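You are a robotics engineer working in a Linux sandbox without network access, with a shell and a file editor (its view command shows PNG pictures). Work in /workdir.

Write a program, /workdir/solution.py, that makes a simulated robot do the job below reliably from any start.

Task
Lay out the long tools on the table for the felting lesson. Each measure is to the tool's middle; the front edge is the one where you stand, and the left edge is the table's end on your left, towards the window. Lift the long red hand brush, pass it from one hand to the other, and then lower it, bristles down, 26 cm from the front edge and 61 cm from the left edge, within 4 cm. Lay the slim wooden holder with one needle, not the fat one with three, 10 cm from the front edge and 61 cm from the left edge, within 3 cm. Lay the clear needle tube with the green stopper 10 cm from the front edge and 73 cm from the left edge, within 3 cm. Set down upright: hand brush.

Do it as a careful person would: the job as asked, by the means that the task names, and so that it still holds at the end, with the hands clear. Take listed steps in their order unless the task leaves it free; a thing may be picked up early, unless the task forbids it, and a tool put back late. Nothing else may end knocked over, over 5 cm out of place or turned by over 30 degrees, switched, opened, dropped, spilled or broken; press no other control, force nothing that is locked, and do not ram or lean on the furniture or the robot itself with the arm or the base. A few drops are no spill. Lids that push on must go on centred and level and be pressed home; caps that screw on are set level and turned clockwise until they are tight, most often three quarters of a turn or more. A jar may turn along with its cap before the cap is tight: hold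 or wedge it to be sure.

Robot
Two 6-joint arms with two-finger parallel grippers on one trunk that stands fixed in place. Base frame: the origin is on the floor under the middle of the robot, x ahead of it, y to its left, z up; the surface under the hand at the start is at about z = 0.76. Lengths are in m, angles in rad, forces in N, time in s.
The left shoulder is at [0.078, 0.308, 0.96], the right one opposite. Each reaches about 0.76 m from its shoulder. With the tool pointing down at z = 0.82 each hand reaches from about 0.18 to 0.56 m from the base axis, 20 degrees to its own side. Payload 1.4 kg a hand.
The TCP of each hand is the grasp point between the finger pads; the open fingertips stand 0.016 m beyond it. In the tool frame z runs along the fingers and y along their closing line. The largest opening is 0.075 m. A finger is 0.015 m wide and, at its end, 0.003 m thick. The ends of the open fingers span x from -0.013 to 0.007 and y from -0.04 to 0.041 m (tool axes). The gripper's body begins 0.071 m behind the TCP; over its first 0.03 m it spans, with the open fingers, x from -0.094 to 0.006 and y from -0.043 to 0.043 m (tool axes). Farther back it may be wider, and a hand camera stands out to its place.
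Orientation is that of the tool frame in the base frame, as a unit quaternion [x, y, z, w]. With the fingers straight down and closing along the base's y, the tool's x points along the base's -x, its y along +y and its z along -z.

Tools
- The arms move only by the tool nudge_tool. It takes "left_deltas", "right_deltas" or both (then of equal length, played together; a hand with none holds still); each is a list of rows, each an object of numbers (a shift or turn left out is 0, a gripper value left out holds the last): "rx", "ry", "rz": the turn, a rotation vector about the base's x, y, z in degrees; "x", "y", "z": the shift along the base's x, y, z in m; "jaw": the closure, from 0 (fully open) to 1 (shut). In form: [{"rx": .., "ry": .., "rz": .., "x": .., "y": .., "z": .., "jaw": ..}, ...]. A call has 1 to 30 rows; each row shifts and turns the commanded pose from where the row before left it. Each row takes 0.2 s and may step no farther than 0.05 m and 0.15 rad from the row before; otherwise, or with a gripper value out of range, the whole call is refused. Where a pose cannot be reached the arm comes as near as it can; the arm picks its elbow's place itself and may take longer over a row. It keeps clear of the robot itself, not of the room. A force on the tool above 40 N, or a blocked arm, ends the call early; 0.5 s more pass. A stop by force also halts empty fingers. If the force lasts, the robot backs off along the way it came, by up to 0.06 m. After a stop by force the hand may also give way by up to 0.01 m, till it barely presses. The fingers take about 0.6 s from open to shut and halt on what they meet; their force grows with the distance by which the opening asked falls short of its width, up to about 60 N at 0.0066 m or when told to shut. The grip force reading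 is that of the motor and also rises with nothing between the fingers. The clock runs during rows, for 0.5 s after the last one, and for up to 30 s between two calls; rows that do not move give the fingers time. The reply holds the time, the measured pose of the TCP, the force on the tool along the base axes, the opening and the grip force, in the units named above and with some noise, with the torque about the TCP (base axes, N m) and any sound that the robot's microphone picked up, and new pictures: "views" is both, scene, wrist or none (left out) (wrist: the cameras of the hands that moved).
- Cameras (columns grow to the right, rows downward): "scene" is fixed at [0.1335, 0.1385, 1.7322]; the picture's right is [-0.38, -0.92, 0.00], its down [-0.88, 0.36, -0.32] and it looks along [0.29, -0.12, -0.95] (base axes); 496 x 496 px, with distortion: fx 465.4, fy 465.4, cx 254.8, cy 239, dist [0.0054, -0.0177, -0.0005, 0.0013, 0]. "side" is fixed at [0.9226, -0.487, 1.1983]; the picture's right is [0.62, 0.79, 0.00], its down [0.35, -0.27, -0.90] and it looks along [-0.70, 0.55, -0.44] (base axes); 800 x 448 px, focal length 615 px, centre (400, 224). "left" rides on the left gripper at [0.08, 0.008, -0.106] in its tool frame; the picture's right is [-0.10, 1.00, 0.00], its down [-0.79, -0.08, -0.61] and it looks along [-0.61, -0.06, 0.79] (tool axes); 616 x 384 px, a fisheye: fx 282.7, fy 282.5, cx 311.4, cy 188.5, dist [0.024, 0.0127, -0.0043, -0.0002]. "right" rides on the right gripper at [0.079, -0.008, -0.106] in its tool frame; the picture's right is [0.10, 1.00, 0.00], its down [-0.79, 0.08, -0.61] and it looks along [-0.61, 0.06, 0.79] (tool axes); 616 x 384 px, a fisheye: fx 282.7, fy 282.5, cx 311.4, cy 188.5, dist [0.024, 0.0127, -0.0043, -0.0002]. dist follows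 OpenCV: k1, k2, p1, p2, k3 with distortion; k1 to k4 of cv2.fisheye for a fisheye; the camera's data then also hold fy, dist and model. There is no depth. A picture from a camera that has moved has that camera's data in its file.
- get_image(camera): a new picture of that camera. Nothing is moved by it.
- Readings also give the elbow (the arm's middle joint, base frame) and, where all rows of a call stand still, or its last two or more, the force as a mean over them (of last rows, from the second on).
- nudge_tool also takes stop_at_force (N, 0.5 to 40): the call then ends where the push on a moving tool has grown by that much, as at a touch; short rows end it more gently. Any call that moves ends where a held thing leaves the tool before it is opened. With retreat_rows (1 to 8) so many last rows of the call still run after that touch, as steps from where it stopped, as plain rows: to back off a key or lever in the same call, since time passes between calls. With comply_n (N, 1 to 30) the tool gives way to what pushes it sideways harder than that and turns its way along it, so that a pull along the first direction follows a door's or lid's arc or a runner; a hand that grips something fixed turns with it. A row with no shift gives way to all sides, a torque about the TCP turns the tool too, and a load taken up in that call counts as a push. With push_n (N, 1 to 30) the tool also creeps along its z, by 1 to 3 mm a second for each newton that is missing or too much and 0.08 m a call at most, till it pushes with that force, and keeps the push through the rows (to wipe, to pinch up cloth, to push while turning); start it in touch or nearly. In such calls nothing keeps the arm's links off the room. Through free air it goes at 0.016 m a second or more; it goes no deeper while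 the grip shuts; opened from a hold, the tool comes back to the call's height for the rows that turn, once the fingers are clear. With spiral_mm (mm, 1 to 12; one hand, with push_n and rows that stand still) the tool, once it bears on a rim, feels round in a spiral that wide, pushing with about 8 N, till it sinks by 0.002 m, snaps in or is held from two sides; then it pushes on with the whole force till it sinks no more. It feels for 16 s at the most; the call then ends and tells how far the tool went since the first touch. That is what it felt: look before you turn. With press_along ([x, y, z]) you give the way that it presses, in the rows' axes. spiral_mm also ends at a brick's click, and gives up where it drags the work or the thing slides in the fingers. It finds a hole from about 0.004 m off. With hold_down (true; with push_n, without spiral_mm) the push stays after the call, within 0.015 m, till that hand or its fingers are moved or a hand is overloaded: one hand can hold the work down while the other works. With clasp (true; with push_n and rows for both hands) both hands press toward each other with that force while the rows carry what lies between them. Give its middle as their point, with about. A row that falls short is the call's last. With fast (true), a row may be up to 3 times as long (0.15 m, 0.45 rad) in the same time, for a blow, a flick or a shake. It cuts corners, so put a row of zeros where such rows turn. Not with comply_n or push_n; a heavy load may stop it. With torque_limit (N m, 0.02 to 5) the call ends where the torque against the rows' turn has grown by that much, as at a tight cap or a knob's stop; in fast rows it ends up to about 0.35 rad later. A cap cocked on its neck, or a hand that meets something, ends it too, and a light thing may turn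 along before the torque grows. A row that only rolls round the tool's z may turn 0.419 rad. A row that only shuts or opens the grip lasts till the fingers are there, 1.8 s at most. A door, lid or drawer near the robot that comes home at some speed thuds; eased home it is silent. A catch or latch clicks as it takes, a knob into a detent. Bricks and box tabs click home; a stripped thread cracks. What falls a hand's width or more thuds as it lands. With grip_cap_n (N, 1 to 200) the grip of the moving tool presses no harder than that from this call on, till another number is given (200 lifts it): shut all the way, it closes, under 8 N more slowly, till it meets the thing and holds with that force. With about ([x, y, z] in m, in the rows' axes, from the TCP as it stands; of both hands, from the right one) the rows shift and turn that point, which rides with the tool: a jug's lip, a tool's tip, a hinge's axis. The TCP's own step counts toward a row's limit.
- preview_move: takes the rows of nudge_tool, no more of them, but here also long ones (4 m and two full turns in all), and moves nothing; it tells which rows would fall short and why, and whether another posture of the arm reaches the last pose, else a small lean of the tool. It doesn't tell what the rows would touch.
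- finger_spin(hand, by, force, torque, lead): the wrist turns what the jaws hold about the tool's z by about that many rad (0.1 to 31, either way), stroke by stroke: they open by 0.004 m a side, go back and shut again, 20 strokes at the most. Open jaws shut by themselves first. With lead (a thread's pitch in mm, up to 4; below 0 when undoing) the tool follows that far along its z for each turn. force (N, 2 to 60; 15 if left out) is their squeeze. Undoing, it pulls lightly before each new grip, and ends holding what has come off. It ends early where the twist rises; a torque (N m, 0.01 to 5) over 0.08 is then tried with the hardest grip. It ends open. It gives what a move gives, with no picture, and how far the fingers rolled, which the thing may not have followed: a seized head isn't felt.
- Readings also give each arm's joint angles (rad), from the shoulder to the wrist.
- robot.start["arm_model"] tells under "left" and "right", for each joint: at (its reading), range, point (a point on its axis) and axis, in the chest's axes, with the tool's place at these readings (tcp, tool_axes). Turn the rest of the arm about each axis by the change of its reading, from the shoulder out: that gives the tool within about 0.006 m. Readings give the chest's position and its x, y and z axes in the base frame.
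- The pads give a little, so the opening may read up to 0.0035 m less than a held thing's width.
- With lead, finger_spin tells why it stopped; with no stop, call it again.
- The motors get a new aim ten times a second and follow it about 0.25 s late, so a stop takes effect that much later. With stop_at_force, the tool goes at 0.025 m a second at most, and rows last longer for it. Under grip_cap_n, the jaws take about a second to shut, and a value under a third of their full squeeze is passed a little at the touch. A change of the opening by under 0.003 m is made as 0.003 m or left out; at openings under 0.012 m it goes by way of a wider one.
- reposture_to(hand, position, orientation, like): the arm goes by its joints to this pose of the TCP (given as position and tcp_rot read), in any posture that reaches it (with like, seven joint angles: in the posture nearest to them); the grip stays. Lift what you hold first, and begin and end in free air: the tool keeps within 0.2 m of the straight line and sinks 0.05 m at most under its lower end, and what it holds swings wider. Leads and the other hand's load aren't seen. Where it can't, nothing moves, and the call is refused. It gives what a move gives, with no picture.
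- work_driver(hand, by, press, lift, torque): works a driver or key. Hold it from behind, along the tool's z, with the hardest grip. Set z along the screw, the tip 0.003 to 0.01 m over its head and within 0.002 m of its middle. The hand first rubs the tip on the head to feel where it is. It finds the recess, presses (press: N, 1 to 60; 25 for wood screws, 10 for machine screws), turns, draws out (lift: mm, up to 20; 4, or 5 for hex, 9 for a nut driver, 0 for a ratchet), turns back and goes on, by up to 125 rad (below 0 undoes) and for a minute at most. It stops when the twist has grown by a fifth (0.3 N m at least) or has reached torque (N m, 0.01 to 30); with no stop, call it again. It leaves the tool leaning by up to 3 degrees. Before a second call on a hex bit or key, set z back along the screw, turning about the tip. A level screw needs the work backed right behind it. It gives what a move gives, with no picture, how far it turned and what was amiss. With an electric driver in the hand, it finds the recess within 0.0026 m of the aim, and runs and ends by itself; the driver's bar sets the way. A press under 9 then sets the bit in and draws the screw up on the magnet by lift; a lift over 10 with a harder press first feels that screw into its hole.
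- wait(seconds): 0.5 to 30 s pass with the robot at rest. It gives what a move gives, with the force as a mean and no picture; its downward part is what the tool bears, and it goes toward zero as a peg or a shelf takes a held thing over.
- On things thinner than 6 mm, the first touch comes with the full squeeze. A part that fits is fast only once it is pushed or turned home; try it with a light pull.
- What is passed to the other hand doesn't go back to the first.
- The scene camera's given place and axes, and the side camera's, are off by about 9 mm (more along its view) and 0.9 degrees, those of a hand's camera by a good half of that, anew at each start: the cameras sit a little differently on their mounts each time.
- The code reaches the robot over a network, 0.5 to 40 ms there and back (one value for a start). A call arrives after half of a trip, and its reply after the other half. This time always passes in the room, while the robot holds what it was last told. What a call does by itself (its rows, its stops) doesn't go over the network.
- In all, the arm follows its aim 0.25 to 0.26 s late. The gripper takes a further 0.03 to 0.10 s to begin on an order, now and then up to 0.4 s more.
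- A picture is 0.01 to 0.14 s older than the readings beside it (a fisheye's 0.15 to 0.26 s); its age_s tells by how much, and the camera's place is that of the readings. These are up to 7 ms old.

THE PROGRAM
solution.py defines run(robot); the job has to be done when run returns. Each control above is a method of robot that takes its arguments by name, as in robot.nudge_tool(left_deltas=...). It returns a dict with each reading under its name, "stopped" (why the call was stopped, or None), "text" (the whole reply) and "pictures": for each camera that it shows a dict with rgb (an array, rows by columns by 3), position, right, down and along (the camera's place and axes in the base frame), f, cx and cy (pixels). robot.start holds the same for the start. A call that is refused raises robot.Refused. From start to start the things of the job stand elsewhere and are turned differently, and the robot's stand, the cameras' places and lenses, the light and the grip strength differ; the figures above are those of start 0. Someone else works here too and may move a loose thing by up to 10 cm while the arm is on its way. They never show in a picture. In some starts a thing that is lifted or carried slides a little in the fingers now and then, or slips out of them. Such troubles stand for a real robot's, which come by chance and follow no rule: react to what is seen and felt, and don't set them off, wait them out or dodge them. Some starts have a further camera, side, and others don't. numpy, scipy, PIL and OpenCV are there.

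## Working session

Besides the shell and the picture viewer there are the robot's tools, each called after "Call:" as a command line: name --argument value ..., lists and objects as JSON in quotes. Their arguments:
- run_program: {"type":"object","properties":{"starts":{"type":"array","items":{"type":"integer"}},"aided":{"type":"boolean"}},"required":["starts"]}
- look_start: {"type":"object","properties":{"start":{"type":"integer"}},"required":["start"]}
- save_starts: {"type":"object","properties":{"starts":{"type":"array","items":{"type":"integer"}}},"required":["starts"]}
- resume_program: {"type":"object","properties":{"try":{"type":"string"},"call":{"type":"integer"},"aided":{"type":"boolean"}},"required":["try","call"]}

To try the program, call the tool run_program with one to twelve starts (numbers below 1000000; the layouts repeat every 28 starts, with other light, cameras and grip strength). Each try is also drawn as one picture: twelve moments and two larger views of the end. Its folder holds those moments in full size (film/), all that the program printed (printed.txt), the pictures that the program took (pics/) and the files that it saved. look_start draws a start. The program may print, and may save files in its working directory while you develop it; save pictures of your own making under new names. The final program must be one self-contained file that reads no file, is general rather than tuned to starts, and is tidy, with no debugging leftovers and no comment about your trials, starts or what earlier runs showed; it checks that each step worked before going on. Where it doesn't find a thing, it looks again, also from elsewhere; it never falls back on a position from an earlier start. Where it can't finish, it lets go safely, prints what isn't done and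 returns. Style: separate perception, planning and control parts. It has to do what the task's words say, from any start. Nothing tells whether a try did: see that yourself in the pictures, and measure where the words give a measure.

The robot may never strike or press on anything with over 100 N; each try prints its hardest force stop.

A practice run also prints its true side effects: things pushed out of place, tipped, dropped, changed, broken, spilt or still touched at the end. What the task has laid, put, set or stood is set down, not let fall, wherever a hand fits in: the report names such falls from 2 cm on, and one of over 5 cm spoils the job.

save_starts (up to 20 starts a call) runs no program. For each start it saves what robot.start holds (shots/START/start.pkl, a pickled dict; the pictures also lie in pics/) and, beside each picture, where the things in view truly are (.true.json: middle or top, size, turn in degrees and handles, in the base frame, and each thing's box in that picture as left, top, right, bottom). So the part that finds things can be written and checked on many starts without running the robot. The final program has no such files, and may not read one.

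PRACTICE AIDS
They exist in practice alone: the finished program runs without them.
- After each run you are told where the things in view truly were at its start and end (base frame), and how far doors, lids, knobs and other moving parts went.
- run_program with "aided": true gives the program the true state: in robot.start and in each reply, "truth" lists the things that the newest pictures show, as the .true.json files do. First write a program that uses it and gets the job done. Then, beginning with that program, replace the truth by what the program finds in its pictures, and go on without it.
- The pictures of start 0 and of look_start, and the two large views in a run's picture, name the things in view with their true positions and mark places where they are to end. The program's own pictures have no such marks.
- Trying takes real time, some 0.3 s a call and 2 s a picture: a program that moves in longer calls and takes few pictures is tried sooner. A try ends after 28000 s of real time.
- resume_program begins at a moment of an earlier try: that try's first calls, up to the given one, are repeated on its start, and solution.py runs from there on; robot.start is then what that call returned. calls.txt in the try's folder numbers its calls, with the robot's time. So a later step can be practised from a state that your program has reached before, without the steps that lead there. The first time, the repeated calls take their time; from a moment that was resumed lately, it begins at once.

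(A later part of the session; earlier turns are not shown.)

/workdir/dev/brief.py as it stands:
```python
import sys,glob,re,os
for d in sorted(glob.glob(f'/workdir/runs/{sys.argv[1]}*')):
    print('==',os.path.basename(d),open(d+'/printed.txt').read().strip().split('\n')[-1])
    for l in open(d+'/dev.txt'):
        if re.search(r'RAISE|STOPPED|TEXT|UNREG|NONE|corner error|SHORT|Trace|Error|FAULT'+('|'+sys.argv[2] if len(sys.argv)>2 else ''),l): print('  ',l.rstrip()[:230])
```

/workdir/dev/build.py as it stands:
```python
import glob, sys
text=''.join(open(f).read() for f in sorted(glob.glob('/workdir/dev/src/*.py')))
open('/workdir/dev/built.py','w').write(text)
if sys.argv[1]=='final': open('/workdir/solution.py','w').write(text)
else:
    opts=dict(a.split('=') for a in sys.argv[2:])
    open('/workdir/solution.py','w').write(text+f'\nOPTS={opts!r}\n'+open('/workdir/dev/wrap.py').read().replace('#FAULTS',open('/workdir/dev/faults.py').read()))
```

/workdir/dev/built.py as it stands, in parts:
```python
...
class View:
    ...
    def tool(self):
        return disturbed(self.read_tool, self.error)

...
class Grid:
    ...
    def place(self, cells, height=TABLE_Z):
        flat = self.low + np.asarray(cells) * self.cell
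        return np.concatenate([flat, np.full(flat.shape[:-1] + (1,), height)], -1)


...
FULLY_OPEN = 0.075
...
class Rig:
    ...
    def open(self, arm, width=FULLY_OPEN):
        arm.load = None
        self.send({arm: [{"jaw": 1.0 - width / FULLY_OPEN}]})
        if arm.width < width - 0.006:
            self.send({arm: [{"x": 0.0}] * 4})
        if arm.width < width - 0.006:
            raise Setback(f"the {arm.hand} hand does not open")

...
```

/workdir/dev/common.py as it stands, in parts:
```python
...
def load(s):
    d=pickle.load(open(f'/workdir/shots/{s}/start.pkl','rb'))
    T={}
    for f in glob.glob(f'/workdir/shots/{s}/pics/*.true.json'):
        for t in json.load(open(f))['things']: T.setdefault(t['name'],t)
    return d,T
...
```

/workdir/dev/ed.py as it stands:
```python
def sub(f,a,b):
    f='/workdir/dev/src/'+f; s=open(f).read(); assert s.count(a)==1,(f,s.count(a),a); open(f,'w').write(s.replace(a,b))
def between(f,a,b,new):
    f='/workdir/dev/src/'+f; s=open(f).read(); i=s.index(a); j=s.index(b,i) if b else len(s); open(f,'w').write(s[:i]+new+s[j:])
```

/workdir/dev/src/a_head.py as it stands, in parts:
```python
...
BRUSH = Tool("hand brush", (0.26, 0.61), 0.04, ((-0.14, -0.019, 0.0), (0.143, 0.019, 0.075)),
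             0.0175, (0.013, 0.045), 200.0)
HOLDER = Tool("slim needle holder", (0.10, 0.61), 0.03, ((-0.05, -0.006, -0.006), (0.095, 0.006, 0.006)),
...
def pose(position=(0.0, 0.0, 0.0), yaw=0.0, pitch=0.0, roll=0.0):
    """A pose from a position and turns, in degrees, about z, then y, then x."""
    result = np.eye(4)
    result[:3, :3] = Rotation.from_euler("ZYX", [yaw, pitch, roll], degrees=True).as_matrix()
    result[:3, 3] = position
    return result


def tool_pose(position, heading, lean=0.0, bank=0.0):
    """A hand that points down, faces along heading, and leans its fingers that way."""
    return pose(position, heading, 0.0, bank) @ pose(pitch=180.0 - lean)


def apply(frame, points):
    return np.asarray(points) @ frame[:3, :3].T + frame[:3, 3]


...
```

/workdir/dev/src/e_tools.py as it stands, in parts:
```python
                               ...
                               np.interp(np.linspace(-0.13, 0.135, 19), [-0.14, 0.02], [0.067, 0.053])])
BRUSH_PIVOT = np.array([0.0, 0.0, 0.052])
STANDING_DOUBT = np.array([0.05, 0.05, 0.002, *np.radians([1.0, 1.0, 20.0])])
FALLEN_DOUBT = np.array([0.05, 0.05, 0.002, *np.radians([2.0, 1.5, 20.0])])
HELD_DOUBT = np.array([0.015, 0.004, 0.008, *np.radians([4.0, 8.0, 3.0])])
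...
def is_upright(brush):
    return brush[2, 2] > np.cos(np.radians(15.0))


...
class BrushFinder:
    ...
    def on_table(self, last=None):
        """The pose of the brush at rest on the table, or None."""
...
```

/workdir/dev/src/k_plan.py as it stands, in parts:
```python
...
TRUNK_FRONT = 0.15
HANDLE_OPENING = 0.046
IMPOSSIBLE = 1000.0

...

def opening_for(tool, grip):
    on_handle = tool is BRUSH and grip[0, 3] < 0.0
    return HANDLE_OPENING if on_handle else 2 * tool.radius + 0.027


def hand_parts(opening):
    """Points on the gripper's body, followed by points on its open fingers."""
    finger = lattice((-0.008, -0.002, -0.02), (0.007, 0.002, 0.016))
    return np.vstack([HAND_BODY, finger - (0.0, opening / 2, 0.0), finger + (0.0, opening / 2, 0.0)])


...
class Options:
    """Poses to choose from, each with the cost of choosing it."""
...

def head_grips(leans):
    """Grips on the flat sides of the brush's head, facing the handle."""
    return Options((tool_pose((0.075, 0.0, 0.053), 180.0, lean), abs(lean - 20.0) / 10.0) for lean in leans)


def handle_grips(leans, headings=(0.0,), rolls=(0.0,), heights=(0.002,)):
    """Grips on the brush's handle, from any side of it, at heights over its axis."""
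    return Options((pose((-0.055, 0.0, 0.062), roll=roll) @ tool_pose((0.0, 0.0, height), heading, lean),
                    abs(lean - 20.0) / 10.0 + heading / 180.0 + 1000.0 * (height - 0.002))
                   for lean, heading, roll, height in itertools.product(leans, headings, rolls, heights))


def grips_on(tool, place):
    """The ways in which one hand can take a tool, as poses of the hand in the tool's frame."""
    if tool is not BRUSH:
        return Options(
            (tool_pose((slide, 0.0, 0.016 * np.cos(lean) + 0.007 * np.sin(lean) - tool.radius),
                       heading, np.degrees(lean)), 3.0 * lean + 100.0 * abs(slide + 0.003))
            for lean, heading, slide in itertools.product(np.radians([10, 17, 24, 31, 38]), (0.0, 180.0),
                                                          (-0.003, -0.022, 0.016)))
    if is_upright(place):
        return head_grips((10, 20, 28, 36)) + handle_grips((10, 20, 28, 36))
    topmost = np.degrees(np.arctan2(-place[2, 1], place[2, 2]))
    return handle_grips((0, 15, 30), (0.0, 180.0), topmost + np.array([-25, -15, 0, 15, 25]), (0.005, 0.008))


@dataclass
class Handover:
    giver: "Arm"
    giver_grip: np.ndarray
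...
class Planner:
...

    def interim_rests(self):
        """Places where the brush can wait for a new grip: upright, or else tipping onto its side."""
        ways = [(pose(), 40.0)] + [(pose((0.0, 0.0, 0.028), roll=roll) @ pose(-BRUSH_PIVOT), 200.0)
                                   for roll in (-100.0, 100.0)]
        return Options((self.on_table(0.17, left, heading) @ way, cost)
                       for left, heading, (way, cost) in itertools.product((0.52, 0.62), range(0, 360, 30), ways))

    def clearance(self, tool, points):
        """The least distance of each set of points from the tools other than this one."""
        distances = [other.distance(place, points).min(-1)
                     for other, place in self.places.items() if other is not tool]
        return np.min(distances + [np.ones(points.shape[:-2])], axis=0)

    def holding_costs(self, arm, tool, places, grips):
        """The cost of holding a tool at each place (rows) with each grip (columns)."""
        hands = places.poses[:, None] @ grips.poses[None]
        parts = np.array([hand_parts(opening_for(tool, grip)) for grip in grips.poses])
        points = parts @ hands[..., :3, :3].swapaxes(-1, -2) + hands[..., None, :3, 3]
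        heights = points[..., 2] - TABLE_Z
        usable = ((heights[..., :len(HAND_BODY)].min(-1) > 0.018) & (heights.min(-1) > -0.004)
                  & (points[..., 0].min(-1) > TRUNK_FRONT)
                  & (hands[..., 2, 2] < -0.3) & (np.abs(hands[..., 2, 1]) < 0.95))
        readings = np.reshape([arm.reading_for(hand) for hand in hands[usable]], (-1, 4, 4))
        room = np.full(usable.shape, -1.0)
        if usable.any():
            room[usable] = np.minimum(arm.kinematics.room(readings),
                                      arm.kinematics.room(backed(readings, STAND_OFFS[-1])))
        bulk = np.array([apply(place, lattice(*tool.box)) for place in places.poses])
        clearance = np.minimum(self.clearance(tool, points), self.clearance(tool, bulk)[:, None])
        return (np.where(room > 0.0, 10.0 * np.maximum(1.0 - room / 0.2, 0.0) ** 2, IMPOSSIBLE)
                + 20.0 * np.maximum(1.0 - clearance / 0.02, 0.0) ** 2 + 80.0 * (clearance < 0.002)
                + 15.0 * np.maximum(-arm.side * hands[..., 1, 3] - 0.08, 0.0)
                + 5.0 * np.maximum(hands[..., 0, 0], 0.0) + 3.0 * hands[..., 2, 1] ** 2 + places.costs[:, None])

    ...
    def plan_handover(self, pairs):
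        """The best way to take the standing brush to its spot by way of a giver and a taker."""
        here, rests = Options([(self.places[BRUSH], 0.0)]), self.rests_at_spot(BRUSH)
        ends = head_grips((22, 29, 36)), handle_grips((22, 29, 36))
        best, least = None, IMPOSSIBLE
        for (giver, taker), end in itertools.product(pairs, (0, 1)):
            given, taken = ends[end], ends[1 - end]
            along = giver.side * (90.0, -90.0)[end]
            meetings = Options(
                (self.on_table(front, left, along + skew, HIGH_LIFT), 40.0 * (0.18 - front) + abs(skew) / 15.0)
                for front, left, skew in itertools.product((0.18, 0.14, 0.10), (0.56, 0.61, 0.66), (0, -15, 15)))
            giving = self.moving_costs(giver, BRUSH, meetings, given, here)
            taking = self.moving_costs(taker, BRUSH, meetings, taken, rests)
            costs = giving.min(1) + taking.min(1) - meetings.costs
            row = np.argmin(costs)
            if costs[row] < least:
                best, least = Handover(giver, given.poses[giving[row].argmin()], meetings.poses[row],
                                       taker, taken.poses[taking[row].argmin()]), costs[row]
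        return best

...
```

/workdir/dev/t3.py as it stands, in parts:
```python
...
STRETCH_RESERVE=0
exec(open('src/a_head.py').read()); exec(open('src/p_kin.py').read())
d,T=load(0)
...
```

```bash
cd /workdir; ls runs/015_start3474; cat runs/015_start3474/calls.txt | head -5; python dev/brief.py 015 | grep -v "SHORT\|corner" | cut -c1-170; for r in runs/015*; do echo $r; grep -h "find" $r/dev.txt | awk '{$1=$2=$3="";print}' | cut -c1-70 | awk '!s[substr($0,1,22)]++' | head -0; done; ls runs/015_start3474/*.json 2>/dev/null
```

```text
calls.txt
dev.txt
film
film.png
log.pkl
look009.pkl
look012.pkl
look014.pkl
look035.pkl
look038.pkl
look048.pkl
look052.pkl
look068.pkl
look071.pkl
look073.pkl
look082.pkl
look094.pkl
look096.pkl
look098.pkl
look113.pkl
look130.pkl
look133.pkl
map.pkl
pics
printed.txt
solution.py
1 3.4 s nudge_tool
2 4.3 s nudge_tool
3 4.3 s get_image
4 7.5 s nudge_tool
5 8.4 s nudge_tool
== 015_start12345 calls 126 sim 208.8 real 343
== 015_start2081 calls 116 sim 199.1 real 308
== 015_start3474 calls 133 sim 223.9 real 363
   [ 45   87.3] TEXT ["right hand out of reach, approached as far as the arm can: row 1 (row 1: the arm can't take that pose from this posture; short by 0.0 m and 0.052 r
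== 015_start40404 calls 118 sim 201.3 real 316
== 015_start5119 calls 119 sim 215.5 real 352
   [ 38   83.0]   grip NONE
== 015_start7760 calls 129 sim 214.2 real 325
== 015_start77777 calls 129 sim 215.2 real 329
== 015_start91827 calls 122 sim 216.3 real 323
runs/015_start12345
runs/015_start2081
runs/015_start3474
runs/015_start40404
runs/015_start5119
runs/015_start7760
runs/015_start77777
runs/015_start91827
```

View /workdir/runs/015_start3474/film.png

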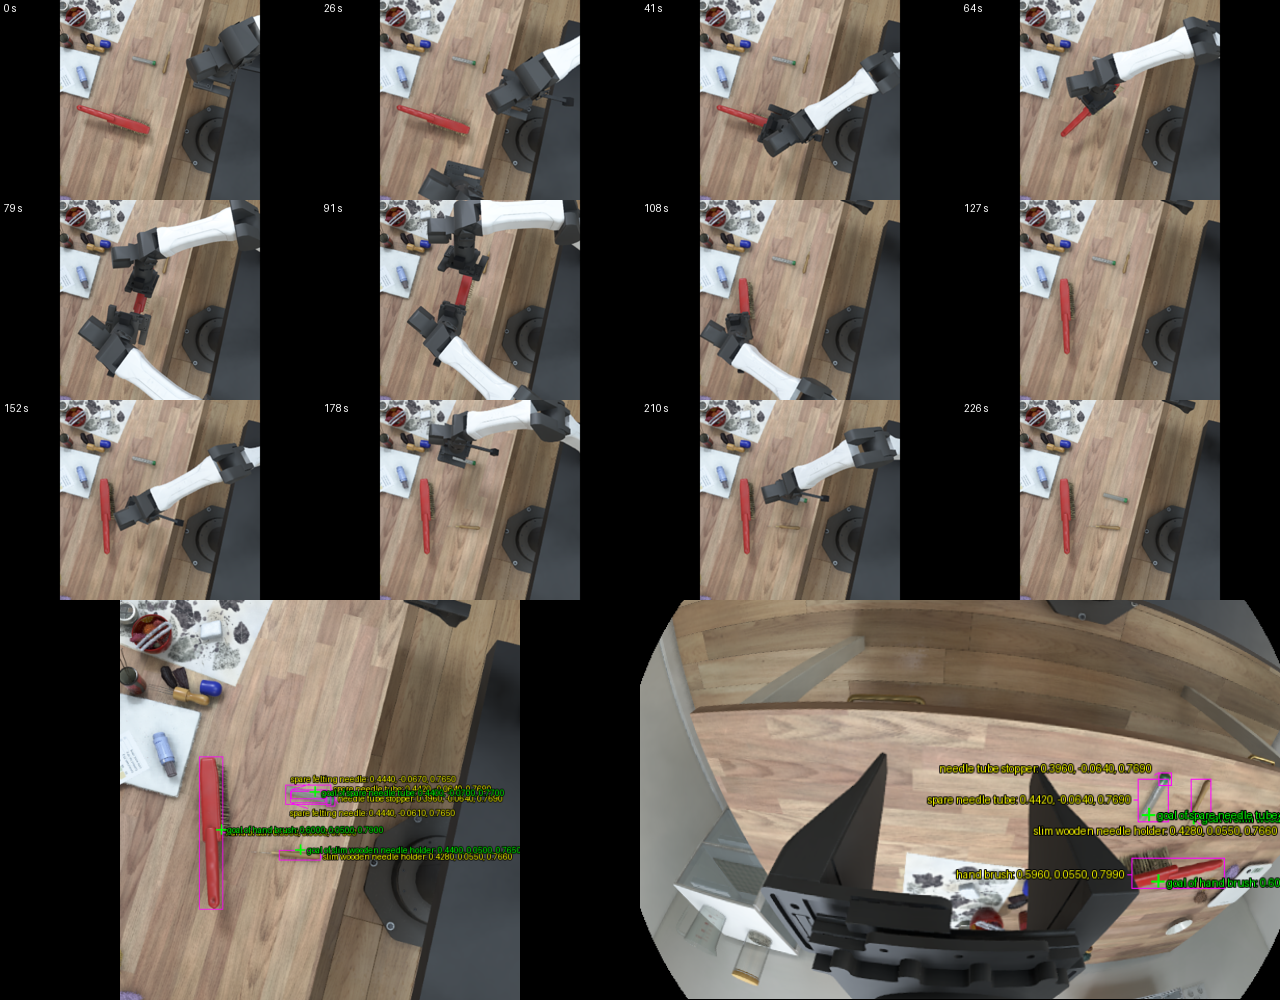

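```bash
cd /workdir; cat > dev/t21.py <<'E'
import pickle,glob,sys,numpy as np
for d in sorted(sum([glob.glob(f'/workdir/runs/{p}*') for p in sys.argv[1:]],[])):
    L=pickle.load(open(d+'/log.pkl','rb'))
    last={}; out=[]
    for i,(n,kw,rep) in enumerate(L):
        for t in rep.get('truth') or []:
            if 'centre' not in t or t['name'] in('spare felting needle','needle peg','needle tube stopper','short felting needle'): continue
            key=t['name']; c=np.array(t['centre'])
            held=[np.linalg.norm(np.array(rep.get(h+'_position',[9,9,9]))-c)<0.16 for h in('left','right')]
            if key in last:
                dist=min(np.linalg.norm(c-p) for p in last[key])
                if dist>0.004 and key not in('hand brush','slim wooden needle holder','spare needle tube') or (dist>0.004 and i<14): out.append((i+1,key,round(dist,3)))
            last.setdefault(key,[]).append(c)
    print(d.split('/')[-1],out[:8])
E
python dev/t21.py 012 013 014
```

```text
012_start11 [(27, 'punch needle', np.float64(0.01)), (27, 'punch needle', np.float64(0.005)), (30, 'punch needle', np.float64(0.006)), (30, 'punch needle', np.float64(0.006)), (30, 'punch needle', np.float64(0.006))]
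012_start12 [(32, 'punch needle', np.float64(0.006)), (32, 'punch needle', np.float64(0.006)), (32, 'punch needle', np.float64(0.007)), (34, 'punch needle', np.float64(0.006))]
012_start15 [(28, 'punch needle', np.float64(0.01)), (28, 'punch needle', np.float64(0.005)), (28, 'punch needle', np.float64(0.006)), (28, 'punch needle', np.float64(0.006)), (42, 'punch needle', np.float64(0.006)), (61, 'holder needle', np.float64(0.008)), (63, 'holder needle', np.float64(0.008))]
012_start2 [(23, 'holder needle', np.float64(0.008)), (26, 'punch needle', np.float64(0.006)), (26, 'punch needle', np.float64(0.006)), (26, 'punch needle', np.float64(0.009)), (29, 'punch needle', np.float64(0.006)), (36, 'holder needle', np.float64(0.008))]
013_start1 [(24, 'punch needle', np.float64(0.01)), (24, 'punch needle', np.float64(0.005)), (35, 'punch needle', np.float64(0.006)), (35, 'punch needle', np.float64(0.006)), (35, 'punch needle', np.float64(0.006)), (61, 'holder needle', np.float64(0.008)), (63, 'holder needle', np.float64(0.008))]
013_start10 [(29, 'punch needle', np.float64(0.006)), (29, 'punch needle', np.float64(0.006)), (29, 'punch needle', np.float64(0.007)), (29, 'punch needle', np.float64(0.005)), (95, 'holder needle', np.float64(0.009)), (95, 'holder needle', np.float64(0.008))]
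013_start13 [(12, 'punch needle', np.float64(0.006)), (12, 'punch needle', np.float64(0.006)), (12, 'punch needle', np.float64(0.007)), (14, 'punch needle', np.float64(0.006)), (28, 'punch needle', np.float64(0.005)), (87, 'holder needle', np.float64(0.009)), (87, 'holder needle', np.float64(0.008))]
013_start14 [(23, 'punch needle', np.float64(0.005)), (26, 'punch needle', np.float64(0.006)), (26, 'punch needle', np.float64(0.006)), (26, 'punch needle', np.float64(0.006)), (26, 'punch needle', np.float64(0.006)), (63, 'holder needle', np.float64(0.008)), (105, 'holder needle', np.float64(0.008))]
013_start16 [(12, 'punch needle', np.float64(0.006)), (12, 'punch needle', np.float64(0.006)), (12, 'punch needle', np.float64(0.007)), (12, 'punch needle', np.float64(0.005)), (14, 'punch needle', np.float64(0.006)), (28, 'holder needle', np.float64(0.008)), (67, 'holder needle', np.float64(0.008))]
013_start18 [(26, 'punch needle', np.float64(0.006)), (26, 'punch needle', np.float64(0.006)), (26, 'punch needle', np.float64(0.007))]
013_start4 [(12, 'punch needle', np.float64(0.006)), (12, 'punch needle', np.float64(0.006)), (12, 'punch needle', np.float64(0.007)), (12, 'punch needle', np.float64(0.006)), (23, 'holder needle', np.float64(0.008)), (23, 'holder needle', np.float64(0.008)), (25, 'punch needle', np.float64(0.005))]
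013_start5 [(27, 'punch needle', np.float64(0.005)), (30, 'punch needle', np.float64(0.008)), (62, 'holder needle', np.float64(0.009)), (64, 'holder needle', np.float64(0.008))]
013_start6 [(26, 'holder needle', np.float64(0.008)), (77, 'holder needle', np.float64(0.008))]
013_start7 [(31, 'punch needle', np.float64(0.008)), (31, 'punch needle', np.float64(0.005)), (40, 'punch needle', np.float64(0.006)), (40, 'punch needle', np.float64(0.006)), (40, 'punch needle', np.float64(0.006)), (71, 'holder needle', np.float64(0.008)), (102, 'holder needle', np.float64(0.008))]
013_start8 [(35, 'punch needle', np.float64(0.006)), (35, 'punch needle', np.float64(0.006)), (35, 'punch needle', np.float64(0.007)), (35, 'punch needle', np.float64(0.005)), (70, 'holder needle', np.float64(0.008))]
013_start9 [(12, 'punch needle', np.float64(0.006)), (12, 'punch needle', np.float64(0.006)), (12, 'punch needle', np.float64(0.005)), (12, 'punch needle', np.float64(0.006)), (12, 'punch needle', np.float64(0.006)), (57, 'holder needle', np.float64(0.009)), (98, 'holder needle', np.float64(0.008))]
014_start100 [(12, 'punch needle', np.float64(0.006)), (12, 'punch needle', np.float64(0.006)), (12, 'punch needle', np.float64(0.007)), (12, 'punch needle', np.float64(0.005)), (14, 'punch needle', np.float64(0.006))]
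014_start101 [(63, 'punch needle', np.float64(0.01)), (63, 'punch needle', np.float64(0.005)), (71, 'punch needle', np.float64(0.006)), (71, 'punch needle', np.float64(0.006)), (71, 'punch needle', np.float64(0.006))]
014_start102 [(24, 'punch needle', np.float64(0.009)), (27, 'punch needle', np.float64(0.006)), (27, 'punch needle', np.float64(0.006)), (59, 'holder needle', np.float64(0.008))]
014_start103 [(27, 'punch needle', np.float64(0.006)), (27, 'punch needle', np.float64(0.006)), (27, 'punch needle', np.float64(0.007)), (27, 'punch needle', np.float64(0.005)), (27, 'punch needle', np.float64(0.006)), (51, 'holder needle', np.float64(0.008)), (61, 'holder needle', np.float64(0.008))]
014_start104 [(30, 'punch needle', np.float64(0.006)), (30, 'punch needle', np.float64(0.006)), (30, 'punch needle', np.float64(0.007)), (30, 'punch needle', np.float64(0.005)), (30, 'punch needle', np.float64(0.006)), (63, 'holder needle', np.float64(0.008)), (63, 'holder needle', np.float64(0.008))]
014_start105 [(35, 'punch needle', np.float64(0.006)), (35, 'punch needle', np.float64(0.006)), (35, 'punch needle', np.float64(0.007)), (35, 'punch needle', np.float64(0.005)), (35, 'punch needle', np.float64(0.006))]
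014_start106 [(12, 'punch needle', np.float64(0.006)), (12, 'punch needle', np.float64(0.007)), (12, 'punch needle', np.float64(0.005)), (12, 'punch needle', np.float64(0.006)), (14, 'punch needle', np.float64(0.006))]
014_start107 [(29, 'punch needle', np.float64(0.01)), (29, 'punch needle', np.float64(0.005)), (35, 'punch needle', np.float64(0.006)), (35, 'punch needle', np.float64(0.006)), (35, 'punch needle', np.float64(0.006)), (62, 'holder needle', np.float64(0.008)), (71, 'holder needle', np.float64(0.008))]
```

```bash
cd /workdir; sed -i "s/'short felting needle')/'short felting needle','punch needle','holder needle')/" dev/t21.py; python dev/t21.py 012 013 014 | grep -v "\[\]"; echo; for r in runs/015*; do echo $r; grep -h "find" $r/dev.txt | head -3 | cut -c1-90; done | head -40
```

```text
runs/015_start12345
[  9   25.6]   find hand brush [0.501 0.092 0.76 ] y97.5 p-0.1 r0.0 
[  9   25.6]   find slim needle holder [ 0.379 -0.218  0.766] y-90.2 p0.0 r0.0 
[  9   25.6]   find needle tube [ 0.469 -0.2    0.769] y0.1 p0.0 r0.0 
runs/015_start2081
[  9   24.9]   find hand brush [0.517 0.097 0.76 ] y68.6 p-0.0 r-0.0 
[  9   24.9]   find slim needle holder [ 0.378 -0.267  0.766] y-89.7 p0.0 r0.0 
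[  9   24.9]   find needle tube [ 0.47  -0.25   0.769] y-1.1 p0.0 r0.0 
runs/015_start3474
[  9   26.4]   find hand brush [0.568 0.061 0.76 ] y176.7 p-0.1 r-0.1 
[  9   26.4]   find slim needle holder [ 0.432 -0.219  0.766] y-90.0 p0.0 r0.0 
[  9   26.4]   find needle tube [ 0.523 -0.202  0.769] y0.8 p0.0 r0.0 
runs/015_start40404
[  9   25.8]   find hand brush [0.468 0.148 0.76 ] y-52.3 p0.2 r0.0 
[  9   25.8]   find slim needle holder [ 0.378 -0.267  0.766] y-89.8 p0.0 r0.0 
[  9   25.8]   find needle tube [ 0.467 -0.249  0.769] y0.4 p0.0 r0.0 
runs/015_start5119
[  9   25.9]   find hand brush [0.482 0.156 0.76 ] y36.7 p0.1 r-0.1 
[  9   25.9]   find slim needle holder [ 0.379 -0.218  0.766] y-89.9 p0.0 r0.0 
[  9   25.9]   find needle tube [ 0.47  -0.201  0.769] y-1.8 p0.0 r0.0 
runs/015_start7760
[  9   26.4]   find hand brush [0.459 0.14  0.76 ] y71.1 p0.1 r0.0 
[  9   26.4]   find slim needle holder [ 0.429 -0.218  0.766] y-90.2 p0.0 r0.0 
[  9   26.4]   find needle tube [ 0.519 -0.199  0.769] y0.5 p0.0 r0.0 
runs/015_start77777
[  9   27.0]   find hand brush [0.522 0.129 0.76 ] y128.7 p-0.0 r0.1 
[  9   27.0]   find slim needle holder [ 0.38  -0.267  0.766] y-89.7 p0.0 r0.0 
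[  9   27.0]   find needle tube [ 0.47  -0.249  0.769] y0.6 p0.0 r0.0 
runs/015_start91827
[  9   27.4]   find hand brush [0.313 0.301 0.76 ] y-125.4 p-0.3 r0.0 
[  9   27.4]   find slim needle holder [ 0.329 -0.218  0.766] y-90.0 p0.0 r0.0 
[  9   27.4]   find needle tube [ 0.42  -0.199  0.769] y-0.2 p0.0 r0.0 
```

```bash
cd /workdir; python dev/build.py dev start=15 taker=right only=0; sed -n 50,58p runs/007_start15/calls.txt; cat dev/t20.py
```

```text
50 105.4 s nudge_tool
51 107.2 s nudge_tool
52 108.1 s nudge_tool
53 109.0 s nudge_tool
54 110.4 s get_image
55 113.6 s nudge_tool
56 114.5 s nudge_tool
57 116.7 s nudge_tool
58 117.6 s nudge_tool
from lib import *
d,T=load(0); arms=[Arm(d,h) for h in HANDS]
rng=np.random.default_rng(1)
for k in range(24):
    fx=rng.choice([.24,.29,.34]); C=pose((fx,0.66,0.76)); kind=1+k%3
    B=pose((rng.uniform(fx+.1,0.58),rng.uniform(-0.05,0.15),0.76),rng.uniform(-180,180))@BRUSH_RESTS[kind]
    P=Planner(C,{BRUSH:B,HOLDER:pose((fx+.09,-0.21,.766),-90),TUBE:pose((fx+.186,-0.2,.769))}); a=arms[k%2]; t=time.time()
    R=P.rests_at_spot(BRUSH)+P.interim_rests()
    try:
        _,g=P.plan_move([a],BRUSH,R); a.load,a.grip=BRUSH,g; r=P.plan_rest(a,R)
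        print(a.hand,showobj(B),'|',show(B@g),'->',show(r@g),showobj(r),round(time.time()-t,1))
    except Failure as e: print(a.hand,showobj(B),e)
```

Call:
resume_program --try "007_start15" --call 54 --aided true

```text
start 15: the program ran to its end; ended at 229 s after 53 calls; force stops 0; side effects: brush tipped; picture: runs/016_start15/film.png
truly, at the start (base frame, m): hand brush middle [0.313, 0.306, 0.799], turned -125.0 degrees; craft table top [0.73, -0.1, 0.76], turned -90.0 degrees; slim wooden needle holder middle [0.33, -0.21, 0.766], turned 0.0 degrees; spare needle tube middle [0.426, -0.201, 0.769], turned -90.0 degrees; needle tube stopper middle [0.38, -0.201, 0.769], turned -90.0 degrees; needle peg middle [0.329, -0.254, 0.766], turned 0.0 degrees; spare felting needle middle [0.428, -0.199, 0.764], turned -90.0 degrees; spare felting needle middle [0.428, -0.201, 0.765], turned -89.0 degrees; punch cap middle [0.589, -0.227, 0.775], turned -85.0 degrees; wooden holder handle middle [0.613, -0.199, 0.773], turned -90.0 degrees; clear needle guard middle [0.618, -0.045, 0.786], slid to -0.0 (shut 0.0, open 0.022); guard lock collar middle [0.626, -0.055, 0.786], turned to -0.0 degrees (shut 0.0, open 60.0); seven-needle felting punch middle [0.644, -0.081, 0.786], turned 36.0 degrees; wooden three-needle holder middle [0.645, -0.199, 0.773], turned -90.0 degrees; yellow wool tuft middle [0.621, 0.33, 0.769]; lilac wool tuft middle [0.567, 0.4, 0.771]
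truly, at the end (base frame, m): hand brush middle [0.533, 0.062, 0.794], turned -68.0 degrees; craft table top [0.73, -0.1, 0.76], turned -90.0 degrees; slim wooden needle holder middle [0.33, -0.21, 0.766], turned 0.0 degrees; spare needle tube middle [0.426, -0.201, 0.769], turned -90.0 degrees; needle peg middle [0.329, -0.254, 0.766], turned 0.0 degrees; needle tube stopper middle [0.38, -0.201, 0.769], turned -90.0 degrees; spare felting needle middle [0.428, -0.201, 0.765], turned -89.0 degrees; spare felting needle middle [0.428, -0.199, 0.764], turned -90.0 degrees; kitchen scale tare button middle [0.564, 0.485, 0.779], slid to -0.0 (shut 0.0, open 0.002); lilac wool tuft middle [0.567, 0.4, 0.771]; punch cap middle [0.589, -0.227, 0.775], turned -85.0 degrees; white foam block middle [0.627, -0.353, 0.77]; yellow wool tuft middle [0.621, 0.33, 0.769]
truly, parts that move: clear needle guard slides from 0 (shut) to 22 (open) mm: -0 at the start, -0 to -0 on the way, -0 at the end; guard lock collar turns from 0 (shut) to 60 (open) degrees: -0 at the start, -0 to -0 on the way, -0 at the end; kitchen scale tare button slides from 0 (shut) to 2 (open) mm: -0 at the start, -0 to -0 on the way, -0 at the end
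Trying again: the hand brush has moved.
Stopping: the hand brush is out of reach. Not done: hand brush.
calls 53 sim 229.2 real 168
```

```bash
cd /workdir; cut -c1-220 runs/016_start15/dev.txt
```

```text
[  1  115.8]   moved left [0.27 0.46 1.  ] h-0 l2 b0 2mm 1.1deg w0.0748 
[  1  115.8]   moved right [ 0.27 -0.4   1.  ] h-0 l2 b0 6mm 0.8deg w0.0748 
[  4  119.9]   moved left [0.39 0.54 1.  ] h-0 l10 b0 4mm 0.9deg w0.0748 
[  4  119.9]   moved right [ 0.41 -0.22  1.  ] h-0 l10 b0 6mm 0.5deg w0.0748 
[  6  124.7]   moved left [0.36 0.22 1.02] h-0 l12 b0 2mm 1.4deg w0.0748 
[  6  124.7]   moved right [ 0.28 -0.06  1.  ] h-0 l5 b0 4mm 0.4deg w0.0748 
[  7  125.6] map True [0.244 0.657 0.76 ] y-0.5 p0.0 r0.0 [array([-4.1,  4.4,  4.2]), array([-0.7, -3.4, -5.3])] [ 3.  -1.5 -5.9] [ 0.8 -0.   0.3]
[  7  125.6]   corner error [ 3.8 -3.4  0. ] [ 0.   0.  -0.5]
[  9  139.6]   look left [0.359 0.217 1.019] h1 l14 b-1 err [-0.3 -4.5  0.9] [-1.3 -3.1  0.6] (np.int64(143), 144) 
[  9  139.6]   look right [ 0.285 -0.063  0.999] h1 l5 b-2 err [ 2.3 -3.7 -3. ] [-1.5 -0.2  0.6] (np.int64(144), 144) 
[  9  139.6]   find hand brush [0.529 0.06  0.776] y93.2 p-0.0 r-89.0  TRUE(9) [0.49  0.055 0.778] y93.0 t90 z[0.76, 0.796]
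[  9  139.6]   find slim needle holder [ 0.328 -0.218  0.766] y-90.4 p0.0 r0.0  TRUE(9) [ 0.327 -0.214  0.766] y0.0 t90 z[0.76, 0.771]
[  9  139.6]   find needle tube [ 0.42  -0.2    0.769] y-0.2 p0.0 r0.0  TRUE(9) [ 0.423 -0.206  0.769] y-90.0 t90 z[0.756, 0.781]
[  9  139.6] SEE_TO hand brush
[  9  139.6] PICK_UP right hand brush 
[ 10  149.0]   moved left [0.27 0.46 1.  ] h-0 l2 b0 3mm 1.1deg w0.0748 
[ 11  154.9]   moved right [ 0.43  -0.001  0.863] h93 l0 b-25 13mm 1.2deg w0.0748 
[ 12  155.8]   look right [0.431 0.    0.877] h93 l0 b-25 err [ 2.5 -3.7 -2.4] [-2.1  0.3  0.4] (np.int64(131), 134) 
[ 12  155.8]   find hand brush [0.529 0.059 0.778] y93.1 p0.4 r-89.7  TRUE(12) [0.49  0.055 0.778] y93.0 t90 z[0.76, 0.796]
[ 13  157.9]   moved right [ 0.448 -0.     0.824] h93 l-0 b-26 13mm 1.2deg w0.0748 
[ 14  158.8]   look right [0.448 0.004 0.836] h93 l1 b-26 err [ 1.1 -2.1 -2.3] [-2.1  0.4  0.6] (np.int64(133), 133) 
[ 14  158.8]   find hand brush [0.529 0.059 0.778] y93.0 p0.4 r-89.8  TRUE(14) [0.49  0.055 0.778] y93.0 t90 z[0.76, 0.796]
[ 17  162.9]   settled right [0.468 0.001 0.803] h93 l-0 b-26 [-0.3 -0.4 -1. ] [-0.2 -0.2  0. ] lag [-1.9 -0.5  7.2] [-0.1 -0.7 -0. ]
[ 25  169.7]   lowered right [0.468 0.001 0.783] h93 l-0 b-26 [0.9 2.  2.5] [ 0.4 -0.4  0.1] lag [-0.2  1.   1.4] [ 0.4 -0.4  0.1] [3.1, 3.1, -0.4]
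[ 26  171.2]   shut right 0.0217 49.8 [-0.053 -0.006  0.065] h-0 l0 b64
[ 26  171.2] SET_DOWN right
[ 26  171.2]   rest [0.499 0.045 0.76 ] y-70.5 p0.0 r0.0 hand [0.475 0.093 0.825] h-70 l0 b64
[ 29  187.2]   moved right [0.475 0.093 0.88 ] h-70 l0 b64 12mm 3.7deg w0.0217 SHORT
[ 31  188.1]   look left [0.267 0.47  0.998] h1 l2 b-0 err [ 0.9  3.8 -2.2] [ 1.1 -3.3  0.6] (np.int64(141), 142) 
[ 31  188.1]   look right [0.471 0.088 0.862] h-69 l3 b61 err [  2.4  -3.5 -10.2] [-2.4 -0.1 -0.3] (np.int64(144), 146) 
[ 31  188.1]   expected [0.491 0.038 0.798] y-70.8 p-1.2 r-3.2 grip [-0.053 -0.006  0.065] h-0 l0 b64
[ 31  188.1]   measured [0.493 0.029 0.802] y-71.2 p-5.2 r-4.4 grip [-0.057 -0.007  0.065] h-8 l-9 b65 mid [0.495 0.034 0.841]  TRUE(31) [0.487 0.028 0.846] y-70.0 t31 z[0.788, 0.905]
[ 32  191.3]   settled right [0.473 0.096 0.842] h-78 l-9 b65 [ 0.3  0.4 -0.9] [-0.4  0.1 -0.2] lag [ -5.5  -2.3 -10.7] [-2.4  3.   0.6]
[ 36  195.4]   lowered right [0.473 0.096 0.822] h-78 l-9 b65 [-2.1 -1.  -2.4] [-0.   0.6  0.2] lag [-1.2  0.7 -0.8] [-0.   0.7  0.2] [1.0, 1.9, -2.2]
[ 39  199.3]   moved right [0.396 0.064 0.858] h-78 l-9 b64 2mm 1.4deg w0.0456 
[ 42  201.1]   look left [0.267 0.47  0.998] h1 l2 b-0 err [ 0.9  4.  -2.3] [ 1.  -3.3  0.6] (np.int64(146), 146) 
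[ 42  201.1]   look right [0.4   0.065 0.859] h-77 l-8 b64 err [  4.6  -3.1 -10.2] [-2.5 -0.5 -0.6] (np.int64(147), 148) 
[ 42  201.1]   find hand brush [0.594 0.08  0.777] y-74.4 p-0.5 r89.5  TRUE(42) [0.532 0.056 0.794] y-68.0 t150 z[0.746, 0.842]
[ 42  201.1] PICK_UP right hand brush 
[ 43  210.0]   moved right [0.481 0.106 0.863] h-74 l1 b25 15mm 0.5deg w0.0748 SHORT
[ 44  210.9]   look right [0.477 0.107 0.881] h-73 l1 b25 err [-1.  -4.1 -6.9] [-2.3 -0.3  0.5] (np.int64(146), 147) 
[ 44  210.9]   find hand brush [0.51  0.066 0.76 ] y109.4 p-0.0 r-0.0  TRUE(44) [0.532 0.056 0.794] y-68.0 t150 z[0.746, 0.842]
[ 44  210.9] RAISE Setback the hand brush has moved
[ 44  210.9] LET_GO
[ 47  215.3]   moved right [0.44  0.096 0.962] h-73 l1 b25 7mm 1.7deg w0.0748 
[ 49  222.2]   moved right [ 0.27 -0.4   1.  ] h-0 l2 b0 5mm 0.8deg w0.0748 
[ 51  223.1]   look left [0.267 0.47  0.997] h1 l2 b-0 err [ 0.7  4.1 -2.5] [ 1.  -3.3  0.6] (np.int64(140), 141) 
[ 51  223.1]   look right [ 0.275 -0.397  1.008] h0 l3 b0 err [-2.3  3.9 -2.2] [-0.   1.   0.8] (np.int64(145), 145) 
[ 51  223.1]   find hand brush [0.542 0.061 0.828] y-70.9 p4.5 r-179.8  TRUE(51) [0.532 0.056 0.794] y-68.0 t150 z[0.746, 0.842]
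[ 51  223.1] RAISE Failure the hand brush is out of reach
[ 51  223.1] LET_GO
```

View /workdir/runs/016_start15/film.png

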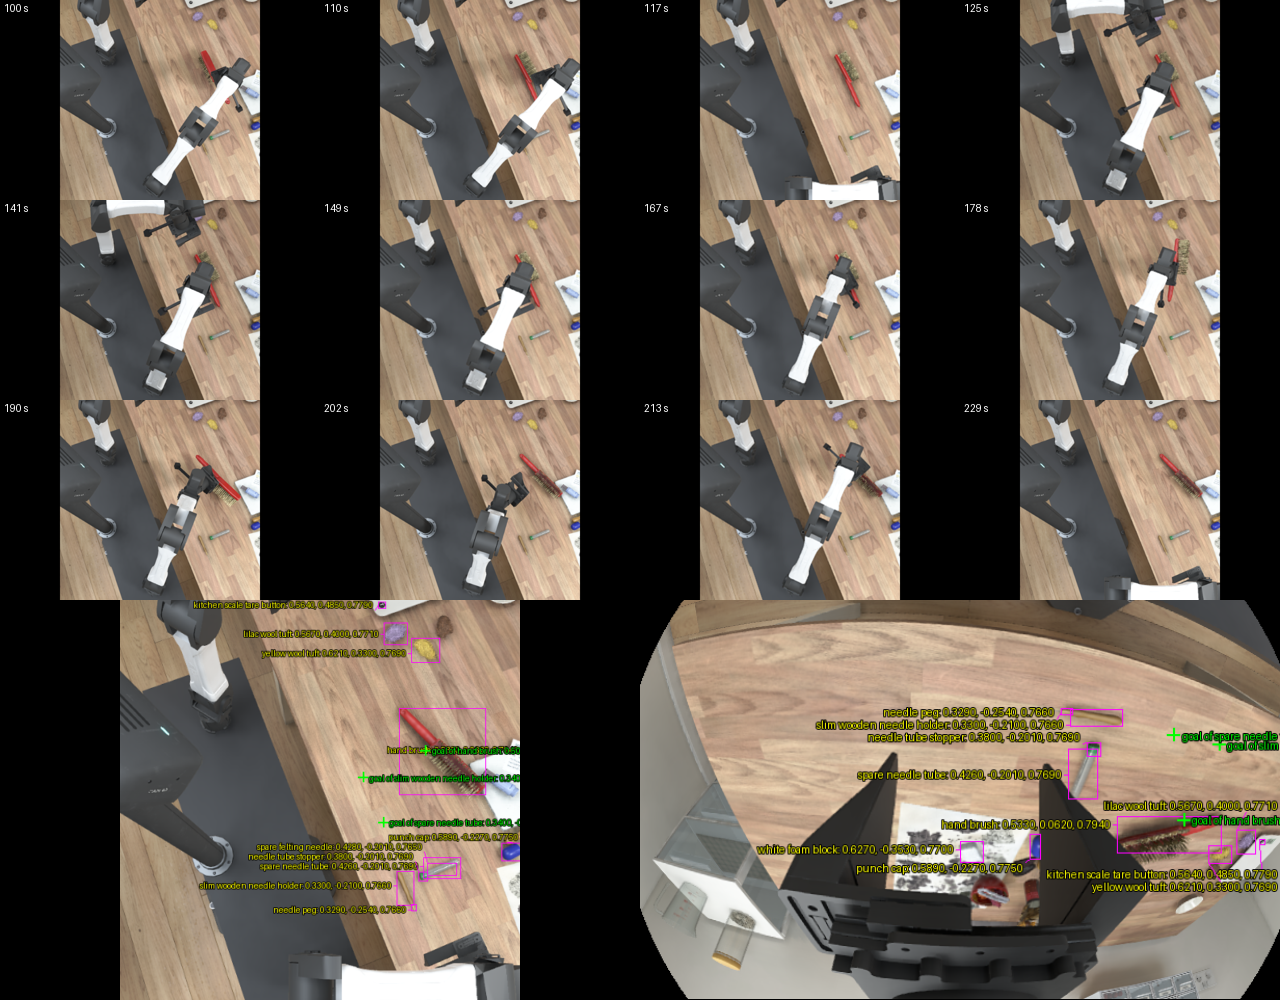

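```bash
cd /workdir/dev; cp -r src src_bak2; python - <<'E'
from ed import *
between('k_plan.py','def opening_for(tool, grip):','def hand_parts','''def opening_for(tool, grip):
    """How wide the fingers are opened to come down on a grip, and to leave it."""
    thickness = 2 * tool.radius
    if tool is BRUSH:
        thickness = 0.019 if grip[0, 3] < 0.0 else np.abs(grip[1:3, 1]) @ (0.035, 0.058)
    return min(thickness + 0.027, FULLY_OPEN)


''')
sub('k_plan.py','HANDLE_OPENING = 0.046\n','')
between('k_plan.py','def head_grips(leans):','def grips_on','''def brush_grips(point, headings, leans, roll=0.0):
    """Grips at a point of the brush, from above or from the side that a roll brings on top."""
    return Options((pose(point, roll=roll) @ tool_pose((0.0, 0.0, 0.0), heading, lean), abs(lean - 20.0) / 10.0)
                   for heading, lean in itertools.product(headings, leans))


def end_grips(leans):
    """The grips on the standing brush's head and those on its handle, each facing the other end."""
    return brush_grips((0.075, 0.0, 0.053), [180.0], leans), brush_grips((-0.055, 0.0, 0.064), [0.0], leans)


''')
between('k_plan.py','    if is_upright(place):\n        return head_grips','\n\n@dataclass','''    if is_upright(place):
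        head, handle = end_grips((10, 20, 28, 36))
        return head + handle
    headings, leans, side = (0.0, 180.0), (0, 12, 24, 36), np.sign(place[2, 1])
    if place[2, 2] < -0.7:
        return brush_grips((0.05, 0.0, 0.02), headings, leans, 180.0)
    return (brush_grips((-0.04, 0.003 * side, 0.061), headings, leans, -90.0 * side)
            + brush_grips((0.06, 0.005 * side, 0.029), headings, leans, -90.0 * side))
''')
sub('k_plan.py','ends = head_grips((22, 29, 36)), handle_grips((22, 29, 36))','ends = end_grips((22, 29, 36))')
sub('k_plan.py','''& (hands[..., 2, 2] < -0.3) & (np.abs(hands[..., 2, 1]) < 0.95))''','''& (hands[..., 2, 2] < -0.05))''')
between('k_plan.py','    def interim_rests(self):','    def clearance','''    def interim_rests(self, arm):
        """Where the brush can wait for a new grip, its handle towards the arm if that can be.

        It is best stood up, if need be with a little lean; else it is laid or tipped on its side.
        """
        rests = []
        for roll, cost in ((0, 40.0), (8, 50.0), (-8, 50.0), (90, 200.0), (-90, 200.0), (120, 300.0), (-120, 300.0)):
            rolled = pose(roll=roll) @ pose(-BRUSH_PIVOT)
            height = -apply(rolled, BRUSH_HEAD_CORNERS)[:, 2].min()
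            for front, left, heading in itertools.product((0.14, 0.21), (0.46, 0.56, 0.66), range(0, 360, 30)):
                rest = self.on_table(front, left, heading, height) @ rolled
                stretch = np.linalg.norm((apply(rest, (-0.05, 0.0, 0.06)) - arm.kinematics.shoulder)[:2])
                rests.append((rest, cost + 200.0 * max(stretch - 0.45, 0.0)))
        return Options(rests)

''')
sub('e_tools.py','BRUSH_PIVOT = np.array([0.0, 0.0, 0.052])\n','BRUSH_PIVOT = np.array([0.0, 0.0, 0.052])\nBRUSH_HEAD_CORNERS = list(itertools.product((-0.018, 0.142), (-0.018, 0.018), (0.0, 0.0585)))\n')
sub('a_head.py','(0.013, 0.045)','(0.013, 0.066)')
E
grep -n "rests_for" src/*.py
```

```text
src/s_job.py:97:        arm, grip = self.planner.plan_move(arms, tool, self.rests_for(tool))
src/s_job.py:101:    def rests_for(self, tool):
src/s_job.py:166:        rest = self.planner.plan_rest(arm, self.rests_for(tool))
```

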